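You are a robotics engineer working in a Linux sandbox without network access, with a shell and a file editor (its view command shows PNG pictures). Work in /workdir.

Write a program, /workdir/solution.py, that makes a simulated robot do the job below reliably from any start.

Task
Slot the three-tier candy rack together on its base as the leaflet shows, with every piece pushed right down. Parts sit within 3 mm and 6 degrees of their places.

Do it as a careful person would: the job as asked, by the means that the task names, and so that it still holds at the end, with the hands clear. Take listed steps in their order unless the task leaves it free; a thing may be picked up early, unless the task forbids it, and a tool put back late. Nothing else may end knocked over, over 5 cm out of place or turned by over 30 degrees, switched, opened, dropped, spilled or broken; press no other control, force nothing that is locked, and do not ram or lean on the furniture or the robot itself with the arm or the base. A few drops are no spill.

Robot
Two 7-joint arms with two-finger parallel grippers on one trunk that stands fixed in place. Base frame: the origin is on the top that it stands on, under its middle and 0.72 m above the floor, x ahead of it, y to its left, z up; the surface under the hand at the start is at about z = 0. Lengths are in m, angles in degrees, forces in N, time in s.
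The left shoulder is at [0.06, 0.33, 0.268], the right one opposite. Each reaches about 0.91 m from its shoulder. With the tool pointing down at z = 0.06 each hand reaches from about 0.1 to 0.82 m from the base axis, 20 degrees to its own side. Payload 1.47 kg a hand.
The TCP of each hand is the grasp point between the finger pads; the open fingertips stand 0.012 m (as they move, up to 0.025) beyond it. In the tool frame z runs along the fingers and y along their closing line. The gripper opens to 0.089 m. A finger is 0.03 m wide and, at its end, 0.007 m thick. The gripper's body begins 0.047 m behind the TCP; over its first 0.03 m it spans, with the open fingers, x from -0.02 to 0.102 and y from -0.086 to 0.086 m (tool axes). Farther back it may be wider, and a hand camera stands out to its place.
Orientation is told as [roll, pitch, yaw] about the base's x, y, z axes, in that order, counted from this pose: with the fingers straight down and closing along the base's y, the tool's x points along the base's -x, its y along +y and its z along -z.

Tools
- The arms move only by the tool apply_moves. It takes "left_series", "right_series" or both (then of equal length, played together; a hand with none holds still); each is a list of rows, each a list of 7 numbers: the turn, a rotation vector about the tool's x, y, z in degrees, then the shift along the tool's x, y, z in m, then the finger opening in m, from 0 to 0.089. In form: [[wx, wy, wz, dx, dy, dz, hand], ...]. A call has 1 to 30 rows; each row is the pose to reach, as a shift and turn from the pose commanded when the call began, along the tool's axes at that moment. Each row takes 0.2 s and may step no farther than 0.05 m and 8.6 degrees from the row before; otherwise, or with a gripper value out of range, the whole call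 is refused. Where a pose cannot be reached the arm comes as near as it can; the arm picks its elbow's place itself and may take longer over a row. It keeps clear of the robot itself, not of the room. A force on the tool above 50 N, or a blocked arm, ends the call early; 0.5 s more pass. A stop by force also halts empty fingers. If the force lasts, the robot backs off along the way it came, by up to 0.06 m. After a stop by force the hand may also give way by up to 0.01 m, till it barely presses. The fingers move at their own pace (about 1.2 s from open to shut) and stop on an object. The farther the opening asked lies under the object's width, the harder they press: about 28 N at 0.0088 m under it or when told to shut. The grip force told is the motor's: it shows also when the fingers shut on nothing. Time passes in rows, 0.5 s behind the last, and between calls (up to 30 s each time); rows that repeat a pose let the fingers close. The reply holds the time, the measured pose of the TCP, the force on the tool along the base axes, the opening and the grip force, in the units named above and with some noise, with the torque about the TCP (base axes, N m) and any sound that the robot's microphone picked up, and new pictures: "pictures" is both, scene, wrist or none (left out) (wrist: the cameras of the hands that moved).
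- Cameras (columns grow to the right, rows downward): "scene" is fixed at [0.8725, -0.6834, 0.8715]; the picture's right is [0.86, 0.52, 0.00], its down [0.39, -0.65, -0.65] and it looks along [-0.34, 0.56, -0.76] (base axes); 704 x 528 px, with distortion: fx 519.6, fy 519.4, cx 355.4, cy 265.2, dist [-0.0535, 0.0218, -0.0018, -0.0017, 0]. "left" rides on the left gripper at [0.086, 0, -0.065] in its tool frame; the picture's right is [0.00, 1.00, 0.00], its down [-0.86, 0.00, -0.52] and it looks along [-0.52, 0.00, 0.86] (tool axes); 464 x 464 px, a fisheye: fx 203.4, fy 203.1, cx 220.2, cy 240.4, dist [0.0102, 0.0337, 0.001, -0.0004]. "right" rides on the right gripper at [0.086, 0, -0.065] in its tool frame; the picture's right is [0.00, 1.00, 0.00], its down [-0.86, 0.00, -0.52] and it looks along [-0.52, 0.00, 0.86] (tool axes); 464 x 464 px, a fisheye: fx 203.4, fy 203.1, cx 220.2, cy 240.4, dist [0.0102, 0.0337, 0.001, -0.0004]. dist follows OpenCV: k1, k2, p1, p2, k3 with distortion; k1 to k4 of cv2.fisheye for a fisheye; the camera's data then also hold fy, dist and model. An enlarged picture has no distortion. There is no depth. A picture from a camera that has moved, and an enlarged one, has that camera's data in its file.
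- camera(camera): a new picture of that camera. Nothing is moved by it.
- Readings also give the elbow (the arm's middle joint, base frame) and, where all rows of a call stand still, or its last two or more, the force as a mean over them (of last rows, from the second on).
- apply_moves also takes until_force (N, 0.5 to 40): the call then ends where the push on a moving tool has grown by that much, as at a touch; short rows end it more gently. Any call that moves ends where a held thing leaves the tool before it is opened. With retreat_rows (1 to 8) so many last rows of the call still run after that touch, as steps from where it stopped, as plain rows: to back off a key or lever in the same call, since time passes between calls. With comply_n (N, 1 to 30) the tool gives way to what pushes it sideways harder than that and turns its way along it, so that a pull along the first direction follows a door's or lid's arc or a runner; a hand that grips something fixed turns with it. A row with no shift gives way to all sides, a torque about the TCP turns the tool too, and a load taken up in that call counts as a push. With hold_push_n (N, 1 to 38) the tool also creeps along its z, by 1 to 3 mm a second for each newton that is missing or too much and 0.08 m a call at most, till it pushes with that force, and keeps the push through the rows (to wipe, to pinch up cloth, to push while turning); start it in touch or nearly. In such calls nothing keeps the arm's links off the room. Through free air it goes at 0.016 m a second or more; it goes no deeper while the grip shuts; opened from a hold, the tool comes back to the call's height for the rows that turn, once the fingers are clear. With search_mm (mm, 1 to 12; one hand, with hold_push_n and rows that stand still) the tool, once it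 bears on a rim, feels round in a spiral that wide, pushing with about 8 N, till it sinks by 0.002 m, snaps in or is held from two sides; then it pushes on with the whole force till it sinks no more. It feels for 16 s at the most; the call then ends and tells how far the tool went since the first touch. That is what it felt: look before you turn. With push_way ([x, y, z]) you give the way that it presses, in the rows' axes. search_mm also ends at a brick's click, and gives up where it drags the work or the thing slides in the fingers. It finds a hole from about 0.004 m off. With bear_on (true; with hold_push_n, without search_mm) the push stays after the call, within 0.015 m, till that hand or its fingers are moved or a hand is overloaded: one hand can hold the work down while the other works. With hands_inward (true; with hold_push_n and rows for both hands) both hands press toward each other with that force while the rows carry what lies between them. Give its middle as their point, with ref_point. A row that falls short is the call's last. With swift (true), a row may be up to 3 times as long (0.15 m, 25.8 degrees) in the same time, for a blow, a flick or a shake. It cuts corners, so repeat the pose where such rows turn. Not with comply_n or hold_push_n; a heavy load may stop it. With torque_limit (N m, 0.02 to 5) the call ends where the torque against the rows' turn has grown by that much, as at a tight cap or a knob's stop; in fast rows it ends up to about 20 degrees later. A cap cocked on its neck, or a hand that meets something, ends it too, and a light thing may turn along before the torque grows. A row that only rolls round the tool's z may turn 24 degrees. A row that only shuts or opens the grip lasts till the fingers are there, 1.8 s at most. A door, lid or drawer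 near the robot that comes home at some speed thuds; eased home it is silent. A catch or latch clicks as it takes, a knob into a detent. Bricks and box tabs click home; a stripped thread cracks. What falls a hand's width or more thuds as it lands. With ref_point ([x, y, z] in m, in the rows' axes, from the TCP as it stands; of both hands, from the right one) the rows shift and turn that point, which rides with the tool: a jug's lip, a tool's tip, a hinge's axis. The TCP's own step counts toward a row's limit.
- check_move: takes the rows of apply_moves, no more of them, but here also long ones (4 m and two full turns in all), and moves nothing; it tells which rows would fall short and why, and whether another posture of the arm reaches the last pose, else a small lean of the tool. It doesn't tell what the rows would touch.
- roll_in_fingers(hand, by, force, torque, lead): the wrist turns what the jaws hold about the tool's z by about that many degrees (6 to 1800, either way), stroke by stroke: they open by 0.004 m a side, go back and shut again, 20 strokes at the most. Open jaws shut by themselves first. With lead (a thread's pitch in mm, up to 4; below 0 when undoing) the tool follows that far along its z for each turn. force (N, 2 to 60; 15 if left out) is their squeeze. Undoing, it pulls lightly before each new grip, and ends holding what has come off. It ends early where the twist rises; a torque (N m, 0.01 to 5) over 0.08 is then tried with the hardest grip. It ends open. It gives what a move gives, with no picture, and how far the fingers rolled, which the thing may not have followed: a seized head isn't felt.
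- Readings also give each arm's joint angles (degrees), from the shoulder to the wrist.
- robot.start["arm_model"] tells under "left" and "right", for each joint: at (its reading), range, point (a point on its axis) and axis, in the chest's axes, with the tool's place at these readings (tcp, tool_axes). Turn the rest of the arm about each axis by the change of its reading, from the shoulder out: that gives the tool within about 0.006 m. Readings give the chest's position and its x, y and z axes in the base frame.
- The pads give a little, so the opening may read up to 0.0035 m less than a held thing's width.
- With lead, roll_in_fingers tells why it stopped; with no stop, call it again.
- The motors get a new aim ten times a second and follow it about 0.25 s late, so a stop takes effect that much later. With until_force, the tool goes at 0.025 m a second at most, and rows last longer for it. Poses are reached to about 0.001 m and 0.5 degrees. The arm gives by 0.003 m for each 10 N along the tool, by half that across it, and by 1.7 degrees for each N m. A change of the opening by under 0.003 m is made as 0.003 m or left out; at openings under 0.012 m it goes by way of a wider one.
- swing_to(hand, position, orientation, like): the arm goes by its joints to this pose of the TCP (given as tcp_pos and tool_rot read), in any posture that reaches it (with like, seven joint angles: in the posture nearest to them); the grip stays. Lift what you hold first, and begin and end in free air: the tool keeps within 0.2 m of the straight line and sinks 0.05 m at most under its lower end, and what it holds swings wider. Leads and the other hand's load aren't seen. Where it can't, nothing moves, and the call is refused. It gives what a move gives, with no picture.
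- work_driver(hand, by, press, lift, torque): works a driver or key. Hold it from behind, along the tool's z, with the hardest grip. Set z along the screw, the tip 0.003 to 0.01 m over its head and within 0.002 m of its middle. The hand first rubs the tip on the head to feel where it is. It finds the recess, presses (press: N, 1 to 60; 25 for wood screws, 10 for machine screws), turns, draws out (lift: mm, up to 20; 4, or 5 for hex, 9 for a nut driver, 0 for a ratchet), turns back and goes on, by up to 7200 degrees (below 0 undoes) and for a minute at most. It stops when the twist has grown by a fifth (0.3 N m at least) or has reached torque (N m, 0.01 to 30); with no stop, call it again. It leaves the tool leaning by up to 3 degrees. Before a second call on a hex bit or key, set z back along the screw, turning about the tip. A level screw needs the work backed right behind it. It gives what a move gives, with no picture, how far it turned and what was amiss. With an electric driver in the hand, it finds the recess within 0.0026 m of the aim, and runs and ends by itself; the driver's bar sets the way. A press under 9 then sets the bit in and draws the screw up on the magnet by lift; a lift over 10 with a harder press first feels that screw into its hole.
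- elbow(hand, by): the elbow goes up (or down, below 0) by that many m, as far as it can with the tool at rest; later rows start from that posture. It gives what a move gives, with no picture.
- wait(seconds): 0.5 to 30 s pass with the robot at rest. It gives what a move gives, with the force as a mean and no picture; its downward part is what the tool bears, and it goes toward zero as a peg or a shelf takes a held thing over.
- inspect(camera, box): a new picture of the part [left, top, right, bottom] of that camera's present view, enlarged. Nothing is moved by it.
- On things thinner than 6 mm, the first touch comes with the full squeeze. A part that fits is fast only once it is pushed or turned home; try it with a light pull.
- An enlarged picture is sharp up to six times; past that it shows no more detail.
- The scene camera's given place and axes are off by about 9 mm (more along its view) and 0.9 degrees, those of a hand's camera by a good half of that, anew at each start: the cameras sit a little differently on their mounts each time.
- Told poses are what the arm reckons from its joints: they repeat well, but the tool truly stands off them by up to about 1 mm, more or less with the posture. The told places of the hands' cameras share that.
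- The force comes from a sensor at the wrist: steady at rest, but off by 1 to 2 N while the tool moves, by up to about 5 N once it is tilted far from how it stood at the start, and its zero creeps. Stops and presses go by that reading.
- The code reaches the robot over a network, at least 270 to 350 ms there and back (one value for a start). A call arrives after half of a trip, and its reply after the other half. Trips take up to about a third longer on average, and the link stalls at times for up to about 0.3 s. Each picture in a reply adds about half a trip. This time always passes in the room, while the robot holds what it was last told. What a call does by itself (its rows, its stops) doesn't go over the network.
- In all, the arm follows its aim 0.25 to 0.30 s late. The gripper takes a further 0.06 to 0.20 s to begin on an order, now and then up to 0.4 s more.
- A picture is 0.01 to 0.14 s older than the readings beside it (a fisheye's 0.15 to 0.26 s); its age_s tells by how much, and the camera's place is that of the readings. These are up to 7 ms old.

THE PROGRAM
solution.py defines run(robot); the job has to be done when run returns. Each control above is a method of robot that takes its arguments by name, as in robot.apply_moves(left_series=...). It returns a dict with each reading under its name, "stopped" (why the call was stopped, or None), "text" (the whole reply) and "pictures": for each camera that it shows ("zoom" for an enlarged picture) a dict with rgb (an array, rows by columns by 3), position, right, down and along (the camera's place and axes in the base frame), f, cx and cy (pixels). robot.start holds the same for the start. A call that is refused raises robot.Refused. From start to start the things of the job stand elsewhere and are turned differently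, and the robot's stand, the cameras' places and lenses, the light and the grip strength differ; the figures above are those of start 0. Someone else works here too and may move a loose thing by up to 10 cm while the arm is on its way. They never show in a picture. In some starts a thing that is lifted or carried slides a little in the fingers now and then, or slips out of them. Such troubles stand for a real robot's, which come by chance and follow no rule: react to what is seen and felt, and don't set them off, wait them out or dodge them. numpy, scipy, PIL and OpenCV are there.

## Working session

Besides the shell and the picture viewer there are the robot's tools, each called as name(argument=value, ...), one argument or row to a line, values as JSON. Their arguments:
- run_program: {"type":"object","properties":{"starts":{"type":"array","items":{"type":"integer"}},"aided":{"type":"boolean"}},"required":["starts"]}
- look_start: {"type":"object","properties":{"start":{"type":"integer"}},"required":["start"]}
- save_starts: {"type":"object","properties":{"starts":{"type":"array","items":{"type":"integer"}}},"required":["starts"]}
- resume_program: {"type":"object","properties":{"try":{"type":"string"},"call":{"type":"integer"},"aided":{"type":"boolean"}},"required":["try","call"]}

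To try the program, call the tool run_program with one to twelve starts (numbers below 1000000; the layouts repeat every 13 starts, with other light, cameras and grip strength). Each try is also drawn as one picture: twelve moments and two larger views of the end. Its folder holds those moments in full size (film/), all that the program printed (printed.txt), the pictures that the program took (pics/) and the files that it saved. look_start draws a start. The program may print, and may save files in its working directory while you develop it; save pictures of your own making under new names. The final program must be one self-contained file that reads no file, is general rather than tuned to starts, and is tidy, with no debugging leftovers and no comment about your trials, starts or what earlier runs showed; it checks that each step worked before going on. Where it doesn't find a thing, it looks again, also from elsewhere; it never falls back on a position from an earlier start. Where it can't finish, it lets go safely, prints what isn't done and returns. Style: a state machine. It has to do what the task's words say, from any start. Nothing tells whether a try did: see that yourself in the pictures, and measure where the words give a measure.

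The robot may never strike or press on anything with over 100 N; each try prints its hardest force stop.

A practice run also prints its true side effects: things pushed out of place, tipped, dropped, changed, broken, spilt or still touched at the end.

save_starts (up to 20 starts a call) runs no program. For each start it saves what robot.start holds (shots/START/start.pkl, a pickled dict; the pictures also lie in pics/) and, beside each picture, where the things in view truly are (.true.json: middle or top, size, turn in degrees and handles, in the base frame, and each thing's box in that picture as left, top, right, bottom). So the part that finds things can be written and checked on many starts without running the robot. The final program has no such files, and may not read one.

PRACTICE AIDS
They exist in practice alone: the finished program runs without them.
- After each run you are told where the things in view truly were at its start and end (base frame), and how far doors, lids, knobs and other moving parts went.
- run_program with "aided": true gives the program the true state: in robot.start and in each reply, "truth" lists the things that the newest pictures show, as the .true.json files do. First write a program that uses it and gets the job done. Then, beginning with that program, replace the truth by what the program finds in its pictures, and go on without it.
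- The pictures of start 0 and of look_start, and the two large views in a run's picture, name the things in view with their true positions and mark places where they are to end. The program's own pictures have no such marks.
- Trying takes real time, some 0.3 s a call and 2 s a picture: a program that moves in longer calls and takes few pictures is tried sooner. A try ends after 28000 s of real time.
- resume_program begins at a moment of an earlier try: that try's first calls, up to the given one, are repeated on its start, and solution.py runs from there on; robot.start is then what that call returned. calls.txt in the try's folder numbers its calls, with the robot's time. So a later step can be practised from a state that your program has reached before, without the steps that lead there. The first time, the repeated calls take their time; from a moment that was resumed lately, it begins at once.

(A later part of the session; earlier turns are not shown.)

```bash
cd /workdir/dev; ls; cat build.sh; wc -l p*.py dbg_run.py; cat p1_model.py
```

```text
build.sh
cal8.pkl
dbg.py
dbg_run.py
e1.py
e2.py
e3.py
e4.py
e5.py
e6.py
e7.py
ed.py
kin0.py
leaf_true.pkl
lib0.py
lib1.py
old
p1_model.py
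p2_vision.py
p3_arm.py
p4_kit.py
p5_job.py
replay.py
t1.py
t10.py
t11.py
t12.py
t13.py
t14.py
t15.py
t16.py
t17.py
t18.py
t2.py
t20.py
t21.py
t22.py
t23.py
t24.py
t25.py
t26.py
t27.py
t28.py
t29.py
t3.py
t30.py
t31.py
t32.py
t33.py
t4.py
t5.py
t6.py
t7.py
t8.py
t9.py
v18
vis0.py
x1.py
x2.py
#!/bin/bash
cd /workdir/dev
P="p1_model.py p2_vision.py p3_arm.py p4_kit.py p5_job.py"
if [ "$1" = final ]; then cat $P > ../solution.py; else cat $P dbg_run.py $1 > ../solution.py; fi
python -c "import ast;ast.parse(open('/workdir/solution.py').read())" && wc -l ../solution.py
  365 p1_model.py
  397 p2_vision.py
  231 p3_arm.py
  156 p4_kit.py
  638 p5_job.py
  130 dbg_run.py
 1917 total
"""Slot the three-tier candy rack together on its base.

Every piece is found with the wrist cameras by fitting its outline to the picture, gripped, measured
again in the hand over its place, lowered with a compliant, force-limited push and checked afterwards.

Jig frame: origin in the middle of the base's top, x towards the rack's front, y to the left, z up.
"""
import collections
import contextlib
import functools
import itertools

import cv2
import numpy as np
from scipy.spatial import cKDTree
from scipy.spatial.transform import Rotation

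MM = 1e-3
DEG = np.pi / 180
EX, EY, EZ = np.eye(3)


# ---------------------------------------------------------------- poses

def frame(position=(0, 0, 0), yaw=0.0, pitch=0.0, roll=0.0):
    """A 4 x 4 pose from a position and angles in degrees."""
    pose = np.eye(4)
    pose[:3, :3] = Rotation.from_euler("xyz", [roll, pitch, yaw], degrees=True).as_matrix()
    pose[:3, 3] = position
    return pose


def nudge(six):
    """A pose from a shift in mm and a rotation vector in degrees."""
    pose = np.eye(4)
    pose[:3, :3] = cv2.Rodrigues(np.asarray(six[3:6], float) * DEG)[0]
    pose[:3, 3] = np.asarray(six[:3]) * MM
    return pose


def as_nudge(pose):
    return np.r_[pose[:3, 3] / MM, Rotation.from_matrix(pose[:3, :3]).as_rotvec(degrees=True)]


def inverse(pose):
    back = np.eye(4)
    back[:3, :3] = pose[:3, :3].T
    back[:3, 3] = -pose[:3, :3].T @ pose[:3, 3]
    return back


def carry(pose, points):
    return np.asarray(points) @ pose[:3, :3].T + pose[:3, 3]


def moved(pose, x=0.0, y=0.0, z=0.0):
    """The pose shifted along the axes of the frame that it is given in."""
    return frame((x, y, z)) @ pose


def at_height(pose, height):
    return moved(pose, z=height - pose[2, 3])


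def heading(pose):
    return np.degrees(np.arctan2(pose[1, 0], pose[0, 0]))


def wrap(angle):
    return (angle + 180) % 360 - 180


def unit(vector):
    return np.asarray(vector, float) / np.linalg.norm(vector)


def pointing(position, z_axis, x_hint):
    """The pose with this z axis whose x axis comes nearest to the hint."""
    pose, y_axis = frame(position), unit(np.cross(z_axis, x_hint))
    pose[:3, :3] = np.transpose([np.cross(y_axis, unit(z_axis)), y_axis, unit(z_axis)])
    return pose


def between(a, b, part):
    """The pose that lies this part of the way from a to b, with the origin on the straight line."""
    return a @ nudge(part * as_nudge(inverse(a) @ b))


def advanced(pose, distance):
    """The pose shifted along its own z axis."""
    return moved(pose, *pose[:3, 2] * distance)


def spot(x, y, z, yaw=0.0):
    """A level pose from millimetres."""
    return frame(np.array([x, y, z]) * MM, yaw)


POINTING_DOWN = frame(pitch=180)
HALF_TURN = frame(yaw=180)
CAMERA_MOUNT = frame((0.086, 0, -0.065), yaw=90, roll=-31.15)


def tool(position, yaw, pitch=0.0):
    """The pose of a tool that points down, in the angles that the robot tells."""
    return frame(position, yaw, pitch) @ POINTING_DOWN


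# ---------------------------------------------------------------- solids: lists of (pose, boxes)

def boxes_of(*extents):
    """Boxes as lowest and highest corners, from their ranges in x, y and z in mm."""
    return np.sort(np.array(extents, float), axis=2).transpose(0, 2, 1) * MM


def corners_of(solids):
    picks = np.array(list(itertools.product((0, 1), repeat=3)))
    return np.vstack([carry(pose, boxes[:, picks, [0, 1, 2]].reshape(-1, 3)) for pose, boxes in solids])


def clearance(solids, others):
    """A lower bound of the distance between two lists of solids; negative where they overlap."""
    def unpack(group):
        return (np.vstack([carry(pose, boxes.mean(1)) for pose, boxes in group]),
                np.vstack([(boxes[:, 1] - boxes[:, 0])[:, :, None] / 2 * pose[:3, :3].T for pose, boxes in group]))

    if not others:
        return np.inf
    (middle_a, a), (middle_b, b) = unpack(solids), unpack(others)
    a, b = np.broadcast_arrays(a[:, None], b[None])
    halves = np.concatenate([a, b], 2)
    axes = np.concatenate([halves, np.cross(a[:, :, :, None], b[:, :, None]).reshape(*a.shape[:2], 9, 3) + 1e-12], 2)
    axes /= np.linalg.norm(axes, axis=3, keepdims=True)
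    apart = np.abs(np.einsum("abki,abi->abk", axes, middle_b[None] - middle_a[:, None]))
    return float((apart - np.abs(axes @ halves.swapaxes(2, 3)).sum(3)).max(2).min())


def distances(points, solids):
    """How far each point is from the nearest of the solids."""
    gaps = [np.abs(carry(inverse(pose), points) - boxes.mean(1)[:, None]) - np.diff(boxes, axis=1) / 2 for pose, boxes in solids]
    return np.linalg.norm(np.maximum(np.vstack(gaps), 0), axis=2).min(0)


def fingertip(gap):
    """How far the fingertips stand beyond the TCP at this opening."""
    return 0.0245 - 0.013 * ((gap - 0.017) / 0.072) ** 2


def hand_solids(pose, gap):
    """The camera (first), the gripper's body, the wrist and the fingers."""
    half, tip = gap / 2 / MM, fingertip(gap) / MM
    extents = [((74, 110), (-14, 14), (-101, -66)), ((36, 80), (-6, 6), (-128, -92)),
               ((-23, 29), (-51, 51), (-85, -47)), ((-33, 36), (-51, 51), (-160, -85)),
               ((-56, -33), (-17, 17), (-122, -81)), ((-40, 40), (-40, 40), (-295, -160))]
    for x, inner, outer, back, front in ((16, half, half + 7.7, tip - 41, tip), (8.5, half, half + 14, tip - 41, tip - 8),
                                         (14, half, half + 18, -50, tip - 41), (6.5, half, half + 33, -60, tip - 49),
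                                         (6.5, half, 54 + 0.76 * half, -90, tip - 61)):
        extents += [((-x, x), (sign * inner, sign * outer), (back, front)) for sign in (1, -1)]
    return [(pose, boxes_of(*extents))]


# ---------------------------------------------------------------- shapes (mm)

class Shape:
    """Points along the visible edges of a thing, and boxes that fill it."""

    def __init__(self, name):
        self.name = name
        self.rows, self.lines, self.extents, self.slanted = [], [], [], []

    def edge(self, start, end, normal_a, normal_b, dark_side=(0, 0, 0), spacing=3.0):
        """A straight edge between two faces with these normals."""
        start, end = np.array(start, float), np.array(end, float)
        length = np.linalg.norm(end - start)
        margin = min(1.5, 0.3 * length)
        count = int(round((length - 2 * margin) / spacing)) + 1
        way = (end - start) / length
        self.lines.append((length * MM, start * MM, end * MM))
        for s in np.linspace(margin, length - margin, count) if count > 1 else [length / 2]:
            self.rows.append([(start + s * way) * MM, way, unit(normal_a), unit(normal_b), dark_side])

    def box(self, x, y, z):
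        self.extents.append((x, y, z))

    def rim(self, middle, length, width, slot=False):
        """The edges of a level rectangle: the top of a block, or the mouth of a dark slot."""
        for out, along, a, b in ((EX, EY, length, width), (-EX, EY, length, width),
                                 (EY, EX, width, length), (-EY, EX, width, length)):
            self.edge(middle + (out * a - along * b) / 2, middle + (out * a + along * b) / 2, EZ,
                      -out if slot else out, -out * slot, 1.5 if slot else 4.0)

    def block(self, x, y, z):
        self.rim(np.array([np.mean(x), np.mean(y), max(z)]), np.ptp(x), np.ptp(y))
        self.box(x, y, z)

    def plate(self, outline, thickness, spacing=3.0):
        """An upright board from its outline in x and z, counter-clockwise; None skips a stretch."""
        corners = [None if c is None else np.array([c[0], 0.0, c[1]]) for c in outline]
        half = EY * thickness / 2
        for before, a, b in zip(corners[-1:] + corners, corners, corners[1:] + corners[:1]):
            if a is None or b is None:
                continue
            out = np.cross(EY, unit(b - a))
            if before is not None and np.cross(EY, a - before) @ (b - a) < 0:
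                self.edge(a - half, a + half, np.cross(EY, a - before), out, spacing=0.8)
            for sign in (1, -1):
                self.edge(a + sign * half, b + sign * half, sign * EY, out, spacing=spacing)

    def tab(self, x, width, thickness, root, tip, chamfer=(2.0, 3.8)):
        """A tongue with a chamfered end."""
        up = EZ * np.sign(tip - root)
        neck = tip - chamfer[1] * up[2]
        for out, along, a, b in ((EX, EY, width, thickness), (-EX, EY, width, thickness),
                                 (EY, EX, thickness, width), (-EY, EX, thickness, width)):
            slope = out * chamfer[1] + up * chamfer[0]
            low = np.array([x, 0, neck]) + out * a / 2
            high = np.array([x, 0, tip]) + out * (a / 2 - chamfer[0])
            self.edge(low - along * b / 2, low + along * b / 2, out, slope, spacing=2.0)
            self.edge(high - along * (b / 2 - chamfer[0]), high + along * (b / 2 - chamfer[0]), up, slope, spacing=2.0)
        for sx, sy in itertools.product((1, -1), repeat=2):
            corner = np.array([x + sx * width / 2, sy * thickness / 2, 0])
            self.edge(corner + EZ * root, corner + EZ * neck, sx * EX, sy * EY, spacing=2.0)
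        self.box((x - width / 2, x + width / 2), (-thickness / 2, thickness / 2), (root, neck))

    def done(self):
        self.points, self.ways, self.normal_a, self.normal_b, self.dark = np.array(self.rows, float).transpose(1, 0, 2)
        self.rounded = np.sum(self.normal_a * self.normal_b, 1) > 0.95
        self.lines = sorted(self.lines, key=lambda line: -line[0])
        self.lines = [line for line in self.lines[:12] if line[0] > 0.15 * self.lines[0][0]]
        self.middle = (self.points.min(0) + self.points.max(0)) / 2
        self.radius = np.linalg.norm(self.points - self.middle, axis=1).max()
        self.parts = [(np.eye(4), boxes_of(*self.extents))] + self.slanted
        return self

    def at(self, pose):
        """The solids of this shape at a pose."""
        return [(pose @ part, boxes) for part, boxes in self.parts]


TABLE_Z = -29.0
BOARD_Z = -15.0
BOARD_X = 165.0
SIDE_Y = 100.0
FEET_X = (-50.0, 65.0)
FOOT_DEPTH = 14.0
TIER_X = (62.0, 0.0, -62.0)
TIER_Z = (50.0, 75.0, 100.0)
TAB_HEIGHT = 24.0
SHELF_THICKNESS = 9.0
NOTCH_X = (93.0, 31.0, -31.0, -93.0)
NOTCH_Z = (12.4, 37.4, 62.4, 87.4)
NOTCH_DEPTH = 12.0
LIP_HEIGHT = 75.0
HEADER_HEIGHT = 112.0
LANE_Y = 33.3
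DIVIDER_TAB = 8.0
LEAFLET_THICKNESS = 3.0


def jig_shape():
    """The board with its comb, rails, divider holder and fences, on the table."""
    shape = Shape("jig")
    shape.block((-BOARD_X, BOARD_X), (-440, 440), (TABLE_Z, BOARD_Z))
    shape.block((-156, -104), (185, 415), (BOARD_Z, -5))
    for sign in (1, -1):
        shape.block((-147, 147), (-300 + 21 * sign, -300 + 39 * sign), (BOARD_Z, 17))
        shape.block((-78, 150), (300 + 69 * sign, 300 + 81 * sign), (BOARD_Z, -5))
        shape.block((111 * sign, 119 * sign), (-85, 85), (BOARD_Z, -4))
        shape.block((-65, 65), (126 * sign, 134 * sign), (BOARD_Z, -4))
    shape.box((-900, 900), (-900, 900), (TABLE_Z - 500, TABLE_Z))
    return shape.done()


def base_shape(outline):
    shape = Shape("base")
    (shape.block if outline else shape.box)((-110, 110), (-125, 125), (BOARD_Z, 0))
    for x, y in itertools.product(FEET_X, (-SIDE_Y, SIDE_Y)):
        shape.rim(np.array([x, y, 0]), 30.6, 9.6, slot=True)
    return shape.done()


def shelf_shape(name, lanes):
    shape = Shape(name)
    shape.block((-120, 120), (-27.5, 27.5), (-SHELF_THICKNESS, 0))
    for sign in (1, -1):
        shape.rim(EX * sign * (SIDE_Y + 0.2), 10, 30.6, slot=True)
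    for x in lanes:
        shape.rim(EX * x, 6.6, 24.6, slot=True)
    return shape.done()


def side_shape():
    shape = Shape("side")
    outline = [(108, 0), (108, 24.6), (98.3, 24.6), (96.3, 21.1), (96.3, NOTCH_Z[0]), (89.7, NOTCH_Z[0])]
    for x, z, notch in zip(TIER_X, TIER_Z, NOTCH_Z[1:]):
        outline += [(x + 27.7, z - 3.5), (x + 25.7, z), (x + 15, z), None, (x - 15, z), (x - 25.7, z),
                    (x - 27.7, z - 3.5), (x - 27.7, notch), (x - 34.3, notch)]
        shape.box((x - 27.7, x + 27.7), (-4.5, 4.5), (0, z - 1))
        shape.box((x - 34.3, x - 27.7), (-4.5, 4.5), (0, notch))
        shape.tab(x, 30, 9, z, z + TAB_HEIGHT)
    outline += [(-96.3, 108.5), (-98.3, 112), (-108, 112), (-108, 0)]
    for x in FEET_X:
        outline += [(x - 15, 0), None, (x + 15, 0)]
        shape.tab(x, 30, 9, 0, -FOOT_DEPTH - 0.3)
    shape.plate(outline, 9)
    shape.box((96.3, 108), (-4.5, 4.5), (0, 23))
    shape.box((89.7, 96.3), (-4.5, 4.5), (0, NOTCH_Z[0]))
    shape.box((-108, -96.3), (-4.5, 4.5), (0, 111))
    return shape.done()


def rounded_top(half_length, height, radius):
    arc = [(half_length - radius + radius * np.cos(a), height - radius + radius * np.sin(a))
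           for a in np.linspace(0, np.pi / 2, 7)]
    return arc + [(-x, z) for x, z in arc[::-1]]


def panel_shape(name, height):
    shape = Shape(name)
    outline = [(120, 0)] + rounded_top(120, height - 0.1, 8.8) + [(-120, 0)]
    for x in (-SIDE_Y, SIDE_Y):
        outline += [(x - 7, 0), (x - 5, 2.3), (x - 5, NOTCH_DEPTH), (x + 5, NOTCH_DEPTH), (x + 5, 2.3), (x + 7, 0)]
    shape.plate(outline, 5.7)
    shape.box((-120, 120), (-2.9, 2.9), (NOTCH_DEPTH, height - 7))
    shape.box((-113, 113), (-2.9, 2.9), (NOTCH_DEPTH, height))
    shape.box((-94, 94), (-2.9, 2.9), (0, NOTCH_DEPTH))
    return shape.done()


def divider_shape():
    shape = Shape("divider")
    shape.plate([(26, 0.3)] + rounded_top(26, 26, 8) + [(-26, 0.3), (-12, 0.3), None, (12, 0.3)], 5.7, spacing=1.5)
    shape.tab(0, 24, 5.7, 0, -DIVIDER_TAB, (1.5, 2.3))
    shape.box((-26, 26), (-2.9, 2.9), (0.3, 20))
    shape.box((-20, 20), (-2.9, 2.9), (0.3, 26))
    return shape.done()


def leaflet_shape():
    """The leaflet's card stand, from the middle of its printed face: a foot slopes back from its lower edge."""
    shape = Shape("leaflet")
    shape.plate([(210, -152.5), (210, 152.5), (-210, 152.5), (-210, -152.5)], LEAFLET_THICKNESS, spacing=8)
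    shape.box((-210, 210), (-LEAFLET_THICKNESS / 2, LEAFLET_THICKNESS / 2), (-152.5, 152.5))
    fold, foot = -152.5 * EZ, frame(-152.5 * MM * EZ, roll=29.7)
    back, normal = foot[:3, 1], foot[:3, 2]
    shape.slanted.append((foot, boxes_of(((-209, 209), (3, 192), (-1, 1)))))
    shape.edge(fold + 193 * back - 210 * EX, fold + 193 * back + 210 * EX, normal, -normal, spacing=8)
    for side in (1, -1):
        shape.edge(fold + side * 210 * EX, fold + side * 210 * EX + 193 * back, normal, -normal, spacing=8)
        shape.edge(fold + side * 126 * EX + 234 * EZ, fold + side * 126 * EX + 184 * back, EX, -EX, spacing=8)
        for z in range(-130, 80, 20):
            shape.box((side * 125, side * 127), (0, np.interp(z, (-143, -61, 72), (0, 150, 0))), (z - 10, z + 10))
    return shape.done()


JIG = jig_shape()
BASE = base_shape(outline=True)
BASE_SLOTS = base_shape(outline=False)
SIDE = side_shape()
SHELF = shelf_shape("two-slot shelf", (-LANE_Y, LANE_Y))
TOP_SHELF = shelf_shape("one-slot shelf", (0,))
LIP = panel_shape("lip", LIP_HEIGHT)
HEADER = panel_shape("header", HEADER_HEIGHT)
DIVIDER = divider_shape()
LEAFLET = leaflet_shape()
```

```bash
cd /workdir/dev; cat p5_job.py
```

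```text
# ---------------------------------------------------------------- the job

RACK_HEIGHT, PARK_HEIGHT = 0.2, 0.33
LOOK_BACK, ENTRY_BACK = 0.07, 0.15
STANDING = (3, 3, 1, 0.5, 0.5, 2)
LOOSE = (5, 5, 5, 4, 4, 4)
SETBACKS_ALLOWED = 8
LEAFLET_LOOKOUTS = ((-0.14, 0.02, 0.37), (-0.12, 0.12, 0.5), (0.1, 0.05, 0.5), (0.1, 0.05, 0.37))


class Job:
    """The state machine: each state does one step, checks it and returns the state to go on with.

    A step that fails raises Trouble; `recover` then goes on from what the hands feel.
    """

    def __init__(self, robot):
        self.robot = robot
        self.arms = [Arm(robot, hand) for hand in ("right", "left")]
        self.scene = View(robot.start["pictures"]["scene"])
        self.views = [arm.view(robot.start["pictures"][arm.hand]) for arm in self.arms] + [self.scene]
        self.pieces = kit()
        self.leaflet = Piece("leaflet", Kind([], leaflet_grips(), 0, reversible=False), LEAFLET, None)
        self.leaflet.lost = self.leaflet.loose = True
        self.leaflet_home = self.piece = self.arm = self.grip = self.way = None
        self.direct, self.drift = False, np.eye(4)
        self.setbacks = collections.Counter()

    def run(self):
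        state = self.survey
        while state is not None:
            try:
                state = state()
            except (Trouble, self.robot.Refused) as trouble:
                print(f"{self.piece.name if self.piece else 'Looking round'}: {trouble}")
                self.setbacks[self.piece] += 1
                if self.setbacks[self.piece] > SETBACKS_ALLOWED + 2:
                    state = None if state == self.finish else self.finish
                elif self.piece:
                    state = self.recover
        missing = [piece.name for piece in self.pieces if not piece.done]
        missing += ["putting the leaflet back"] * self.leaflet_astray()
        print("Not done: " + ", ".join(missing) if missing else "The rack is assembled.")

    # ------------------------------------------------------------ what is where

    def things(self):
        """All known things but the one at hand, as (shape, pose)."""
        return [(JIG, np.eye(4)), (BASE, np.eye(4))] + [(p.shape, p.pose) for p in self.pieces + [self.leaflet]
                                                        if p is not self.piece and not p.lost]

    def solids(self, margin=0.0):
        """The solids of those things, the leaflet's with a margin round them."""
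        return [(part, boxes + np.array([[-margin], [margin]]) * (shape is LEAFLET))
                for shape, pose in self.things() for part, boxes in shape.at(pose)]

    def leaflet_astray(self):
        if self.leaflet_home is None:
            return False
        change = as_nudge(inverse(self.leaflet_home) @ self.leaflet.pose)
        return bool(np.linalg.norm(change[:3]) > 30 or np.linalg.norm(change[3:]) > 12)

    def other(self, arm):
        return self.arms[arm is self.arms[0]]

    def nearest_arm(self, point):
        return min(self.arms, key=lambda arm: np.linalg.norm(arm.chain.shoulder - point))

    # ------------------------------------------------------------ getting about

    def travel(self, arm, pose):
        """Leave the present place, go up until well above everything near the way, and swing over to above a pose."""
        if arm.exit is not None:
            arm.move((arm.exit, 0.025))
            arm.exit = None
        points = carry(self.leaflet.pose, LEAFLET.points) if self.leaflet.pose is not None else np.zeros((0, 3))
        near = cKDTree(np.linspace(arm.aim[:2, 3], pose[:2, 3], 20)).query(points[:, :2])[0] < 0.2
        floor = 0.06 + points[near, 2].max(initial=0.25 if self.leaflet.lost else RACK_HEIGHT)
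        start, end = (arm.within_reach(moved(p, z=max(0.0, floor - corners_of(arm.solids(p))[:, 2].min())))
                      for p in (arm.aim, pose))
        if start[2, 3] > arm.aim[2, 3] + 0.003:
            arm.move((start, 0.045))
        arm.swing(end)

    def park(self, arm):
        if not arm.parked:
            bearing = arm.chain.ahead + (35 if arm.hand == "left" else -35)
            place = carry(frame(arm.chain.shoulder * [1, 1, 0], bearing), (0.38, 0, PARK_HEIGHT))
            self.travel(arm, tool(place, bearing + 180))
            arm.parked = True

    def work_with(self, arm):
        """Make this the working arm, with the other one out of its way."""
        self.park(self.other(arm))
        self.arm = arm

    def stand_off(self, distance):
        """The tool's pose this far before the planned grip."""
        return moved(self.piece.pose @ self.grip.pose, *-distance * self.piece.pose[:3, :3] @ self.way)

    def come_in(self):
        """Bring the open hand to where its way to the piece begins, and look from there."""
        arm, entry = self.arm, self.arm.within_reach(self.stand_off(ENTRY_BACK))
        self.travel(arm, entry)
        return arm.move((entry, 0.04), opening=self.grip.opening, look=True)

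    # ------------------------------------------------------------ planning

    def plan(self):
        """Choose the arm, the grip, the way in and the way round that are free and strain the joints least."""
        piece, options = self.piece, []
        obstacles, by_hand_over = self.solids(margin=0.008), (None,) * (piece is not self.leaflet)

        @functools.cache
        def entering(grip, k):
            start = advanced(piece.pose @ grip.pose, -0.0025 * grip.flush)
            way = piece.pose[:3, :3] @ grip.ways[k]
            poses = [moved(start, *-back * way) for back in (0, 0.02, 0.04, LOOK_BACK, 0.11, ENTRY_BACK)]
            poses += [moved(poses[-1], z=up) for up in (0.04, 0.08, 0.12)]
            worst = 0.0
            for step, pose in enumerate(poses):
                if worst < np.inf:
                    around = obstacles + piece.solids() * (step > 3)
                    worst = max(worst, tightness(clearance(hand_solids(pose, grip.opening), around)))
            return worst, poses[3], piece.pose @ grip.pose

        def hardship(arm, grip, k, goal):
            cost, *path = entering(grip, k)
            if cost < np.inf and goal is not None:
                end = goal @ grip.pose
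                high = moved(end, z=0.1)
                path += [between(path[1], high, 0.5), high, end]
                cost += self.placing(grip, goal)
            if cost < np.inf:
                cost += arm.chain.strain(path, obstacles)
            if cost < np.inf and goal is None:
                cost += min(piece.kind.partners(grip).values(), default=10 if grip.flush else np.inf)
            return cost

        for arm, grip in itertools.product(self.arms, piece.kind.grips):
            start = piece.pose @ grip.pose
            cost = (grip.cost + 3 * piece.spurned[grip] + 3 * (1 + start[2, 2])
                    + 14 * np.linalg.norm((start[:3, 3] - arm.chain.shoulder)[:2])
                    + 0.5 * (arm is not self.arm) + 0.3 * (grip is not self.grip))
            for k, goal in itertools.product(range(len(grip.ways)), piece.goals() * grip.final + by_hand_over):
                turn = 630 if goal is None else np.linalg.norm(as_nudge(inverse(piece.pose) @ goal)[3:])
                if start[2, 2] < 0.1:
                    options.append((cost + k + turn / 90, arm, grip, k, goal))
        best = (np.inf,)
        for cost, *option in sorted(options, key=lambda option: option[0]):
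            if cost < best[0]:
                best = min(best, (cost + hardship(*option), *option), key=lambda option: option[0])
        if best[0] == np.inf:
            raise Trouble("no hand can get at it")
        _, arm, self.grip, k, goal = best
        self.way, self.direct = self.grip.ways[k], goal is not None
        piece.goal = goal if self.direct else piece.goal
        return arm

    def placing(self, grip, goal):
        """The cost of setting the piece into the rack with this grip, best with the camera before the rack."""
        end = goal @ grip.pose
        gap = clearance(hand_solids(end, min(grip.opening, grip.width + 0.012)), self.solids(margin=0.008))
        return tightness(gap) + (end[0, 0] < -0.5)

    def meetings(self, giver):
        """Ways to pass the piece to the other hand, as (cost, its grip, the goal, the piece's pose)."""
        piece, taker = self.piece, self.other(giver)
        across = unit(taker.chain.shoulder - giver.chain.shoulder)
        ahead = frame(yaw=giver.chain.ahead)[:3, 0]
        middle = (giver.chain.shoulder + taker.chain.shoulder) / 2 + 0.32 * ahead + 0.1 * EZ
        for grip, nearness in piece.kind.partners(giver.grip).items():
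            cost, k = min((self.placing(grip, goal) + taker.chain.strain([moved(goal @ grip.pose, z=z) for z in (0.1, 0)]), k)
                          for k, goal in enumerate(piece.goals()))
            giving, taking = inverse(giver.hold), grip.pose
            own = pointing((giving + taking)[:3, 3] / 2, (giving - taking)[:3, 2], (giving + taking)[:3, 2] + 0.01 * EY)
            for lean in (0, 30, -30, 60) if cost < np.inf else ():
                pose = pointing(middle, across, np.sin(lean * DEG) * ahead - np.cos(lean * DEG) * EZ) @ inverse(own)
                strain = giver.chain.strain([pose @ giving, advanced(pose @ giving, -0.1)])
                strain += taker.chain.strain([advanced(pose @ taking, -ENTRY_BACK), pose @ taking])
                yield cost + strain + nearness + 3 * piece.spurned[grip] + abs(lean) / 30, grip, piece.goals()[k], pose

    # ------------------------------------------------------------ seeing

    def overlook(self, points):
        """An enlarged picture of these points from the scene camera, in a list that is empty if it is of no use."""
        if self.scene is None:
            return []
        view = enlarge(self.robot, "scene", self.scene, points)
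        view.hiders = [solid for arm in self.arms for solid in hand_solids(arm.pose, arm.gap)]
        return [view]

    def close_up(self, view, centre, radius):
        """An enlarged picture round a point from the working hand's camera, which has just taken `view`."""
        rim = centre + radius * np.vstack([view.pose[:3, :2].T, -view.pose[:3, :2].T])
        close = enlarge(self.robot, self.arm.hand, view, rim, widest=0.65)
        close.hiders += hand_solids(self.other(self.arm).pose, self.other(self.arm).gap)
        return close

    def look_from(self, eyes, centre, radius):
        """Enlarged pictures round a point from each of these places that the working hand can reach."""
        arm, views = self.arm, []
        for eye in eyes:
            pose = arm.lookout(np.array(eye), centre)
            if pose is not None:
                with contextlib.suppress(Trouble):
                    self.travel(arm, pose)
                    views.append(self.close_up(arm.move(opening=0.012, look=True), centre, radius))
        return views

    def look_round(self, centre, radius, count=5):
        self.work_with(self.nearest_arm(centre))
        bearing = self.arm.chain.bearing(centre)
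        eyes = [centre * [1, 1, 0] + carry(frame(yaw=bearing + turn), (out, 0, 0.37))
                for turn, out in ((180, 0.2), (100, 0.17), (260, 0.17), (0, 0.06), (180, 0.06))[:count]]
        return self.look_from(eyes, centre, radius)

    def match(self, views, pose, spread, **options):
        return Match(views, self.piece.shape, pose, spread, self.solids(), **options)

    def convincing(self, found):
        if found.shape in (SHELF, TOP_SHELF) and abs(found.pose[2, 2]) > 0.7:
            rival = Match([s.view for s in found.sightings], TOP_SHELF if found.shape is SHELF else SHELF, found.pose,
                          STANDING, self.solids())
            return found.support > 0.6 and found.slots > max(0.5, rival.slots)
        return found.support > 0.4

    def recognise(self, view, spread):
        """Measure the piece in a new view, with the earlier ones if it is loose; tells whether it is there."""
        piece = self.piece
        if piece.loose:
            self.views = self.views[-4:] + [self.close_up(view, piece.middle(), piece.shape.radius + 0.015)]
            found = self.match(self.views, piece.pose, LOOSE, reaches=(10, 6, 4, 2.5, 1.5, 1.5))
            there = found.support > 0.4 and support(found.sightings[-1:], found.change) > 0.3
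        else:
            found = self.match([view], piece.pose, spread)
            there, found.pose = self.convincing(found), frame(found.pose[:3, 3], heading(found.pose))
        if there:
            piece.pose = found.pose
        return there

    def identify(self, view):
        """Pick the piece out where it should be, or else in the place of another one of its kind."""
        piece = self.piece
        if self.recognise(view, STANDING):
            return True
        for twin in self.pieces:
            if twin.kind is piece.kind and twin is not piece and not (twin.done or twin.loose or piece.loose):
                piece.pose, twin.pose = twin.pose, piece.pose
                if self.recognise(view, STANDING):
                    return True
                piece.pose, twin.pose = twin.pose, piece.pose
        return False

    def discover(self, views, shape, centre, radius, guesses):
        """Matches of a shape with the edges that the known things don't explain, the best first."""
        if len(views) < 3:
            return []
        for view in views:
            view.ignore(self.things())
        matches = [Match(views, shape, guess, (8, 8, 8, 4, 4, 4), self.solids(), reaches=(9, 6, 4, 2.5, 1.5))
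                   for guess in likely_poses(views, shape, centre, radius, self.solids()) + guesses]
        return sorted((m for m in matches if m.evidence > 0.15), key=lambda m: -m.evidence)

    def measure(self, wrist):
        """Measure how the piece sits in the fingers (`slip`) and how the arm is off against the rack (`drift`)."""
        arm, shape, others = self.arm, self.piece.shape, self.solids()
        grip, pose = inverse(arm.grip.pose), wrist.tool @ arm.hold
        rack = [Sighting(wrist, part, lambda x, place=place: inverse(wrist.tool @ nudge(x[6:]) @ arm.mount) @ place,
                         others + shape.at(pose))
                for part, place in [(BASE, np.eye(4))] + [(p.shape, p.pose) for p in self.pieces if p.done]]
        held = [Sighting(wrist, shape, lambda x: inverse(arm.mount) @ nudge(x[:6]) @ grip, others)]
        for scene in self.overlook(carry(pose, shape.points)):
            held += [Sighting(scene, shape, lambda x: inverse(scene.pose) @ wrist.tool @ nudge(x[6:]) @ nudge(x[:6]) @ grip, others)]
        arm_spread, slip_spread = (1, 1, 1, 0.2, 0.2, 0.2), (3, 1, 5, 0.5, 3, 0.5)
        kept, _ = fit(rack, np.r_[arm.slip, np.zeros(6)], (0,) * 6 + arm_spread)
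        downward = np.r_[-wrist.tool[2, :3] * [1, 0, 1], np.zeros(9)]
        sunk = best_of(held, kept + np.arange(-4, 16, 0.5)[:, None] * downward, 1.5)
        anyhow = best_of(held, grid(kept, {0: (9, 1.5), 2: (10.5, 1.5), 4: (10, 1)}), 2.0)
< truncated lines 282-347 >
...ot to be seen")

    def calibrate(self):
        """Look at the bare base from five poses to learn one hand camera's mount and the base's exact pose."""
        arm = next(arm for arm in self.arms if not arm.calibrated)
        self.work_with(arm)
        centre = frame(yaw=arm.chain.bearing(np.zeros(3)))
        poses = [arm.within_reach(centre @ tool(position, 180 + turn, tilt)) for position, turn, tilt in (
            ((-0.04, -0.15, 0.24), -45, 0), ((0, 0, 0.14), -90, 0), ((-0.09, 0, 0.14), 0, 20),
            ((0, 0, 0.14), 90, 0), ((-0.04, 0.15, 0.24), 45, 0))]
        self.travel(arm, poses[0])
        views = [arm.move((pose, 0.04), opening=0.025, look=True) for pose in poses]
        guesses = scan(views[1], BASE, np.eye(4), 0.05, [*range(-4, 5, 2), *range(176, 185, 2)], count=2)
        quality, mount, jig = max((hand_eye(views, guess) for guess in guesses), key=lambda result: result[0])
        if quality < 0.85:
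            raise Trouble("the base cannot be measured")
        arm.mount, arm.calibrated = mount, True
        for other in self.arms:
            if other is arm or not other.calibrated:
                other.rebase(jig)
        return self.register if all(arm.calibrated for arm in self.arms) else self.calibrate

    def register(self):
        """Find the base in the scene camera's enlarged picture, which places that camera in the jig's frame."""
        for arm in self.arms:
            self.park(arm)
        self.scene.pose = inverse(self.arms[0].origin) @ self.scene.told
        views, stock = self.overlook(BASE.points * 1.2), [solid for piece in self.pieces for solid in piece.solids()]
        guesses = [Match(views, BASE_SLOTS, guess, (10, 10, 20, 1, 1, 2), stock, reaches=(12, 8, 4, 2)).pose
                   for guess in scan(views[0], BASE, np.eye(4), 0.08, range(-3, 4), count=3)]
        found = max((Match(views, BASE, guess, (10, 10, 20, 1.5, 1.5, 2), stock, reaches=(4, 3, 2, 1.5, 1.5))
                     for guess in guesses), key=lambda found: found.support + found.slots)
        self.scene.pose = inverse(found.pose) @ self.scene.pose
        if min(found.support, found.slots) < 0.92:
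            print("The scene camera does not show the base clearly; going on with the hands' cameras alone.")
            self.scene = None
        return self.scout

    def scout(self):
        """Find the leaflet, which stands by the dividers and may lie or lean over them."""
        leaflet, known = self.leaflet, [self.leaflet.pose] * (self.leaflet_home is not None)
        centre = leaflet.middle() if known else np.array([-0.25, 0.38, 0.1])
        self.work_with(self.nearest_arm(centre))
        self.views = self.look_from(LEAFLET_LOOKOUTS, centre, 0.35)
        matches = self.discover(self.views, LEAFLET, centre, 0.3, known)
        matches += [Match(self.views, LEAFLET, m.pose @ flip, LOOSE, self.solids()) for m in matches[:1]
                    for flip in (HALF_TURN, POINTING_DOWN, HALF_TURN @ POINTING_DOWN)]
        matches = [m for m in matches if all(np.trace(m.pose[:3, :3].T @ pose[:3, :3]) > 1 for pose in known)]
        leaflet.lost = not matches
        if matches:
            leaflet.pose = max(matches, key=lambda m: m.evidence).pose
            self.leaflet_home = self.leaflet_home if known else leaflet.pose
        return self.choose

    # ------------------------------------------------------------ states: one piece

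    def choose(self):
        """Go on with the next piece. A leaflet that lies over the board is moved off it first, and back at the end."""
        leaflet = self.leaflet
        self.piece = next((piece for piece in self.pieces if not piece.done), None)
        if self.piece and self.setbacks[self.piece] > SETBACKS_ALLOWED:
            self.piece = None
        if not leaflet.lost and self.setbacks[leaflet] <= SETBACKS_ALLOWED:
            overhang = corners_of(leaflet.solids())[:, 0].max() + BOARD_X * MM
            if overhang > 0.01 if self.piece else self.leaflet_astray():
                leaflet.goal = moved(leaflet.pose, x=-overhang - 0.04) if self.piece else self.leaflet_home
                self.piece = leaflet
        return self.find if self.piece else self.inspect

    def find(self):
        """Go to where the piece should be and look for it."""
        piece = self.piece
        look_again = self.scout if piece is self.leaflet else self.search
        if piece.lost:
            return look_again
        arm = self.plan()
        for _ in range(4):
            self.work_with(arm)
            if not self.identify(self.come_in()):
                piece.lost = True
                self.setbacks[piece] += 1
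                return look_again
            if piece is not self.leaflet and piece.settle():
                return self.choose
            arm = self.plan()
            change = as_nudge(inverse(arm.aim) @ arm.within_reach(self.stand_off(ENTRY_BACK)))
            if arm is self.arm and np.abs(change).max() < 20:
                return self.approach
        raise Trouble("it is not seen twice in the same place")

    def search(self):
        """Look for a piece that has fallen or been moved: round its last place first, then all along the board."""
        piece = self.piece
        last = piece.middle() * [1, 1, 0]
        places = [np.array([x, y, 0]) for x in (0.05, -0.2) for y in (-0.4, -0.2, 0, 0.2, 0.4)]
        for centre in [last] + sorted(places, key=lambda place: np.linalg.norm(place - last)):
            views = self.look_round(centre + 0.03 * EZ, 0.2)
            for found in self.discover(views, piece.shape, centre + 0.03 * EZ, 0.2, piece.kind.stock + [piece.goal]):
                piece.found_at(found.pose)
                piece.settle()
                self.views = views
                return self.choose
        self.setbacks[piece] += SETBACKS_ALLOWED // 2
        raise Trouble("it is nowhere to be seen")

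    def approach(self):
        """Come close to the piece and measure it again."""
        arm = self.arm
        arm.exit = arm.within_reach(self.stand_off(ENTRY_BACK))
        view = arm.move((arm.exit, 0.02), (self.stand_off(LOOK_BACK), 0.03), opening=self.grip.opening, look=True)
        if not self.recognise(view, (3, 3, 0.5, 0.2, 0.2, 2)):
            raise Trouble("it is not where it was")
        return self.grasp

    def grasp(self):
        """Bring the open fingers round the piece, shut them and check that they hold it."""
        piece, arm, grip = self.piece, self.arm, self.grip
        growth = fingertip(grip.width) - fingertip(grip.opening)
        if grip.flush:
            arm.move((self.stand_off(0.05), 0.01), (self.stand_off(0.012), 0.005), (self.stand_off(-growth - 0.003), 0.0015),
                     until_force=4)
            depth = (inverse(self.stand_off(0)) @ arm.pose)[2, 3] - growth
            free = depth > -0.0035
            if free:
                arm.move((self.stand_off(-depth), 0.003))
        else:
            arm.move((self.stand_off(0.05), 0.01), (self.stand_off(0), 0.005), until_force=7)
            free = not arm.stopped
        if not (free and arm.take(piece.shape, grip, piece.pose)):
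            piece.spurned[grip] += 1
            arm.set_fingers(grip.opening)
            arm.move((self.stand_off(LOOK_BACK), 0.015))
            raise Trouble("the fingers missed it" if free else "the fingers met something")
        giver = self.other(arm)
        if giver.grip:
            giver.let_go(0.008)
            giver.move((advanced(giver.aim, -0.04), 0.01), (advanced(giver.aim, -0.1), 0.025))
            arm.exit = None
            self.park(giver)
            return self.transport
        return self.shift if piece is self.leaflet else self.lift

    def shift(self):
        """Raise the leaflet a little, carry it to its goal and set it down; then see where it has come to rest."""
        arm = self.arm
        end = self.leaflet.goal @ inverse(arm.hold)
        height = max(arm.aim[2, 3], end[2, 3]) + 0.035
        arm.move((at_height(arm.aim, height), 0.005), (at_height(end, height), 0.005), until_force=15)
        self.touch_down()
        self.setbacks[self.leaflet] += 1
        return self.scout

    def lift(self):
        """Raise the piece out of where it stands and bring it into the open."""
        arm = self.arm
        arm.move((moved(arm.aim, z=0.036), 0.005), until_force=15)
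        if arm.stopped:
            self.piece.spurned[arm.grip] += 1
            self.touch_down()
            raise Trouble("it is caught on something")
        if arm.exit is not None:
            arm.move((at_height(arm.exit, max(arm.exit[2, 3], arm.aim[2, 3])), 0.03))
            arm.exit = None
        return self.transport if self.direct else self.hand_over

    def hand_over(self):
        """Hold the piece out between the arms, for the other hand to take it as the rack needs it."""
        piece, giver = self.piece, self.arm
        cost, grip, goal, pose = min(self.meetings(giver), key=lambda meeting: meeting[0], default=(np.inf,) * 4)
        if cost == np.inf:
            return self.put_down
        self.travel(giver, pose @ inverse(giver.hold))
        view = giver.move((pose @ inverse(giver.hold), 0.02), look=True)
        found = self.match([view], giver.pose @ giver.hold, LOOSE, reaches=(10, 6, 4, 2.5, 1.5))
        piece.pose, piece.goal, piece.loose, self.views = found.pose, goal, True, [view]
        self.arm, self.grip, self.way, self.direct = self.other(giver), grip, grip.ways[-1], True
        if not self.recognise(self.come_in(), LOOSE):
            raise Trouble("the second hand does not see it")
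        return self.approach

    def put_down(self):
        """Lay the piece flat on a free part of the board or the table, where it can be gripped anew."""
        arm = self.arm
        places = [tool((x, y, 0.06), yaw) for x, y in ((0.08, 0.3), (-0.28, -0.05)) for yaw in range(0, 360, 45)]
        pose = min(places, key=lambda place: arm.chain.strain([place]) + tightness(
            clearance(arm.solids(moved(place, z=-0.03)), self.solids(margin=0.02)) / 5))
        self.travel(arm, pose)
        arm.move((pose, 0.03))
        self.touch_down()
        return self.find

    def transport(self):
        """Carry the piece over its place, no higher than it has to go."""
        arm, obstacles = self.arm, self.solids()
        self.drift = np.eye(4)
        end = self.tool_for(*self.hover())
        for height in np.arange(max(arm.aim[2, 3], end[2, 3] + 0.02), 0.6, 0.015):
            up, over = (arm.within_reach(at_height(pose, height)) for pose in (arm.aim, end))
            path = [between(up, over, part) for part in np.linspace(0, 1, 15)]
            if all(clearance(arm.solids(pose), obstacles) > 0.025 for pose in path):
                break
        if arm.chain.strain(path[::2]) < np.inf and up[2, 2] < -0.6:
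            self.measure(arm.move((up, 0.03), (up, 0.03), (over, 0.035), look=True))
        else:
            self.travel(arm, over)
            self.measure(arm.move((over, 0.03), look=True))
        return self.align

    def align(self):
        """Hold the piece just above its slots and measure it there until it is in line."""
        arm = self.arm
        for _ in range(4):
            hover = self.tool_for(*self.hover())
            level = arm.within_reach(at_height(hover, max(hover[2, 3] + 0.015, arm.aim[2, 3])))
            clear = at_height(hover, min(level[2, 3], hover[2, 3] + 0.06))
            arm.move((level, 0.01), (clear, 0.025), (moved(hover, z=0.015), 0.015))
            self.measure(arm.move((hover, 0.005), until_force=6, look=True))
            if np.abs(as_nudge(inverse(arm.aim) @ self.tool_for(*self.hover()))).max() < 1.5:
                break
        return self.insert

    def insert(self):
        """Lower the piece into its slots, giving way sideways, and push it down onto its seat."""
        piece, arm = self.piece, self.arm
        aside, lift = self.hover()
        if piece.passes is not None:
            arm.move((self.tool_for(aside, lift - 0.002), 0.004), (self.tool_for(aside, lift - 0.014), 0.004), until_force=6)
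            if arm.stopped:
                raise Trouble("it meets the rack on its way down")
            aside, lift = piece.passes[2], lift - 0.01
        arm.move((self.tool_for(aside, lift - 0.004), 0.004))
        arm.move((self.tool_for(aside, -0.01), 0.0022), until_force=10, comply_n=1.5)
        if abs(self.above_seat()) > 0.0025:
            self.measure(arm.move(look=True))
        if 0.0025 < self.above_seat() < piece.kind.entry + 0.003:
            arm.move(hold_push_n=10, search_mm=3, push_way=(-arm.aim[2, :3]).tolist())
            arm.aim = arm.pose
        if self.above_seat() > 0.0025:
            raise Trouble(f"it stops {self.above_seat() / MM:.0f} mm above its seat")
        return self.release

    def release(self):
        """Let go, draw back and check in the pictures that the piece sits in its place."""
        piece, arm = self.piece, self.arm
        arm.let_go(0.006)
        piece.pose, piece.loose = piece.goal, True
        view = arm.move((moved(arm.aim, z=0.03), 0.015), (moved(arm.aim, z=LOOK_BACK), 0.03), look=True)
        self.examine([view] + self.overlook(carry(piece.goal, piece.shape.points)))
        return self.choose

    def recover(self):
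        """Go on from what the hands feel: with the piece if one of them still holds it well, else by finding it anew."""
        piece, reply = self.piece, self.robot.wait(seconds=1)
        for arm in self.arms:
            arm.read(reply)
            arm.aim = arm.pose
            if arm.grip and not arm.pinches():
                piece.pose, piece.lost, piece.loose, arm.grip = arm.pose @ arm.hold, True, True, None
        holder = next((arm for arm in self.arms if arm.grip), None)
        if holder is not self.arm and not piece.lost:
            piece.spurned[self.grip] += 1
            self.direct = False
        if holder is None:
            return self.choose
        piece.lost = False
        self.work_with(holder)
        if holder.feels(holder.grip) and piece is not self.leaflet and self.setbacks[piece] <= SETBACKS_ALLOWED:
            return self.lift
        self.touch_down()
        return self.choose

    # ------------------------------------------------------------ states: the end

    def inspect(self):
        """Look the rack over once more."""
        views = self.look_round(0.08 * EZ, 0.17, count=3)
        self.park(self.arm)
        views += self.overlook(np.vstack([carry(p.goal, p.shape.points) for p in self.pieces]))
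        for self.piece in [piece for piece in self.pieces if piece.done]:
            self.examine(views)
        return self.finish

    def finish(self):
        """Leave with empty hands."""
        for self.arm in self.arms:
            if self.arm.grip:
                self.touch_down()
            self.park(self.arm)


def run(robot):
    Job(robot).run()
```

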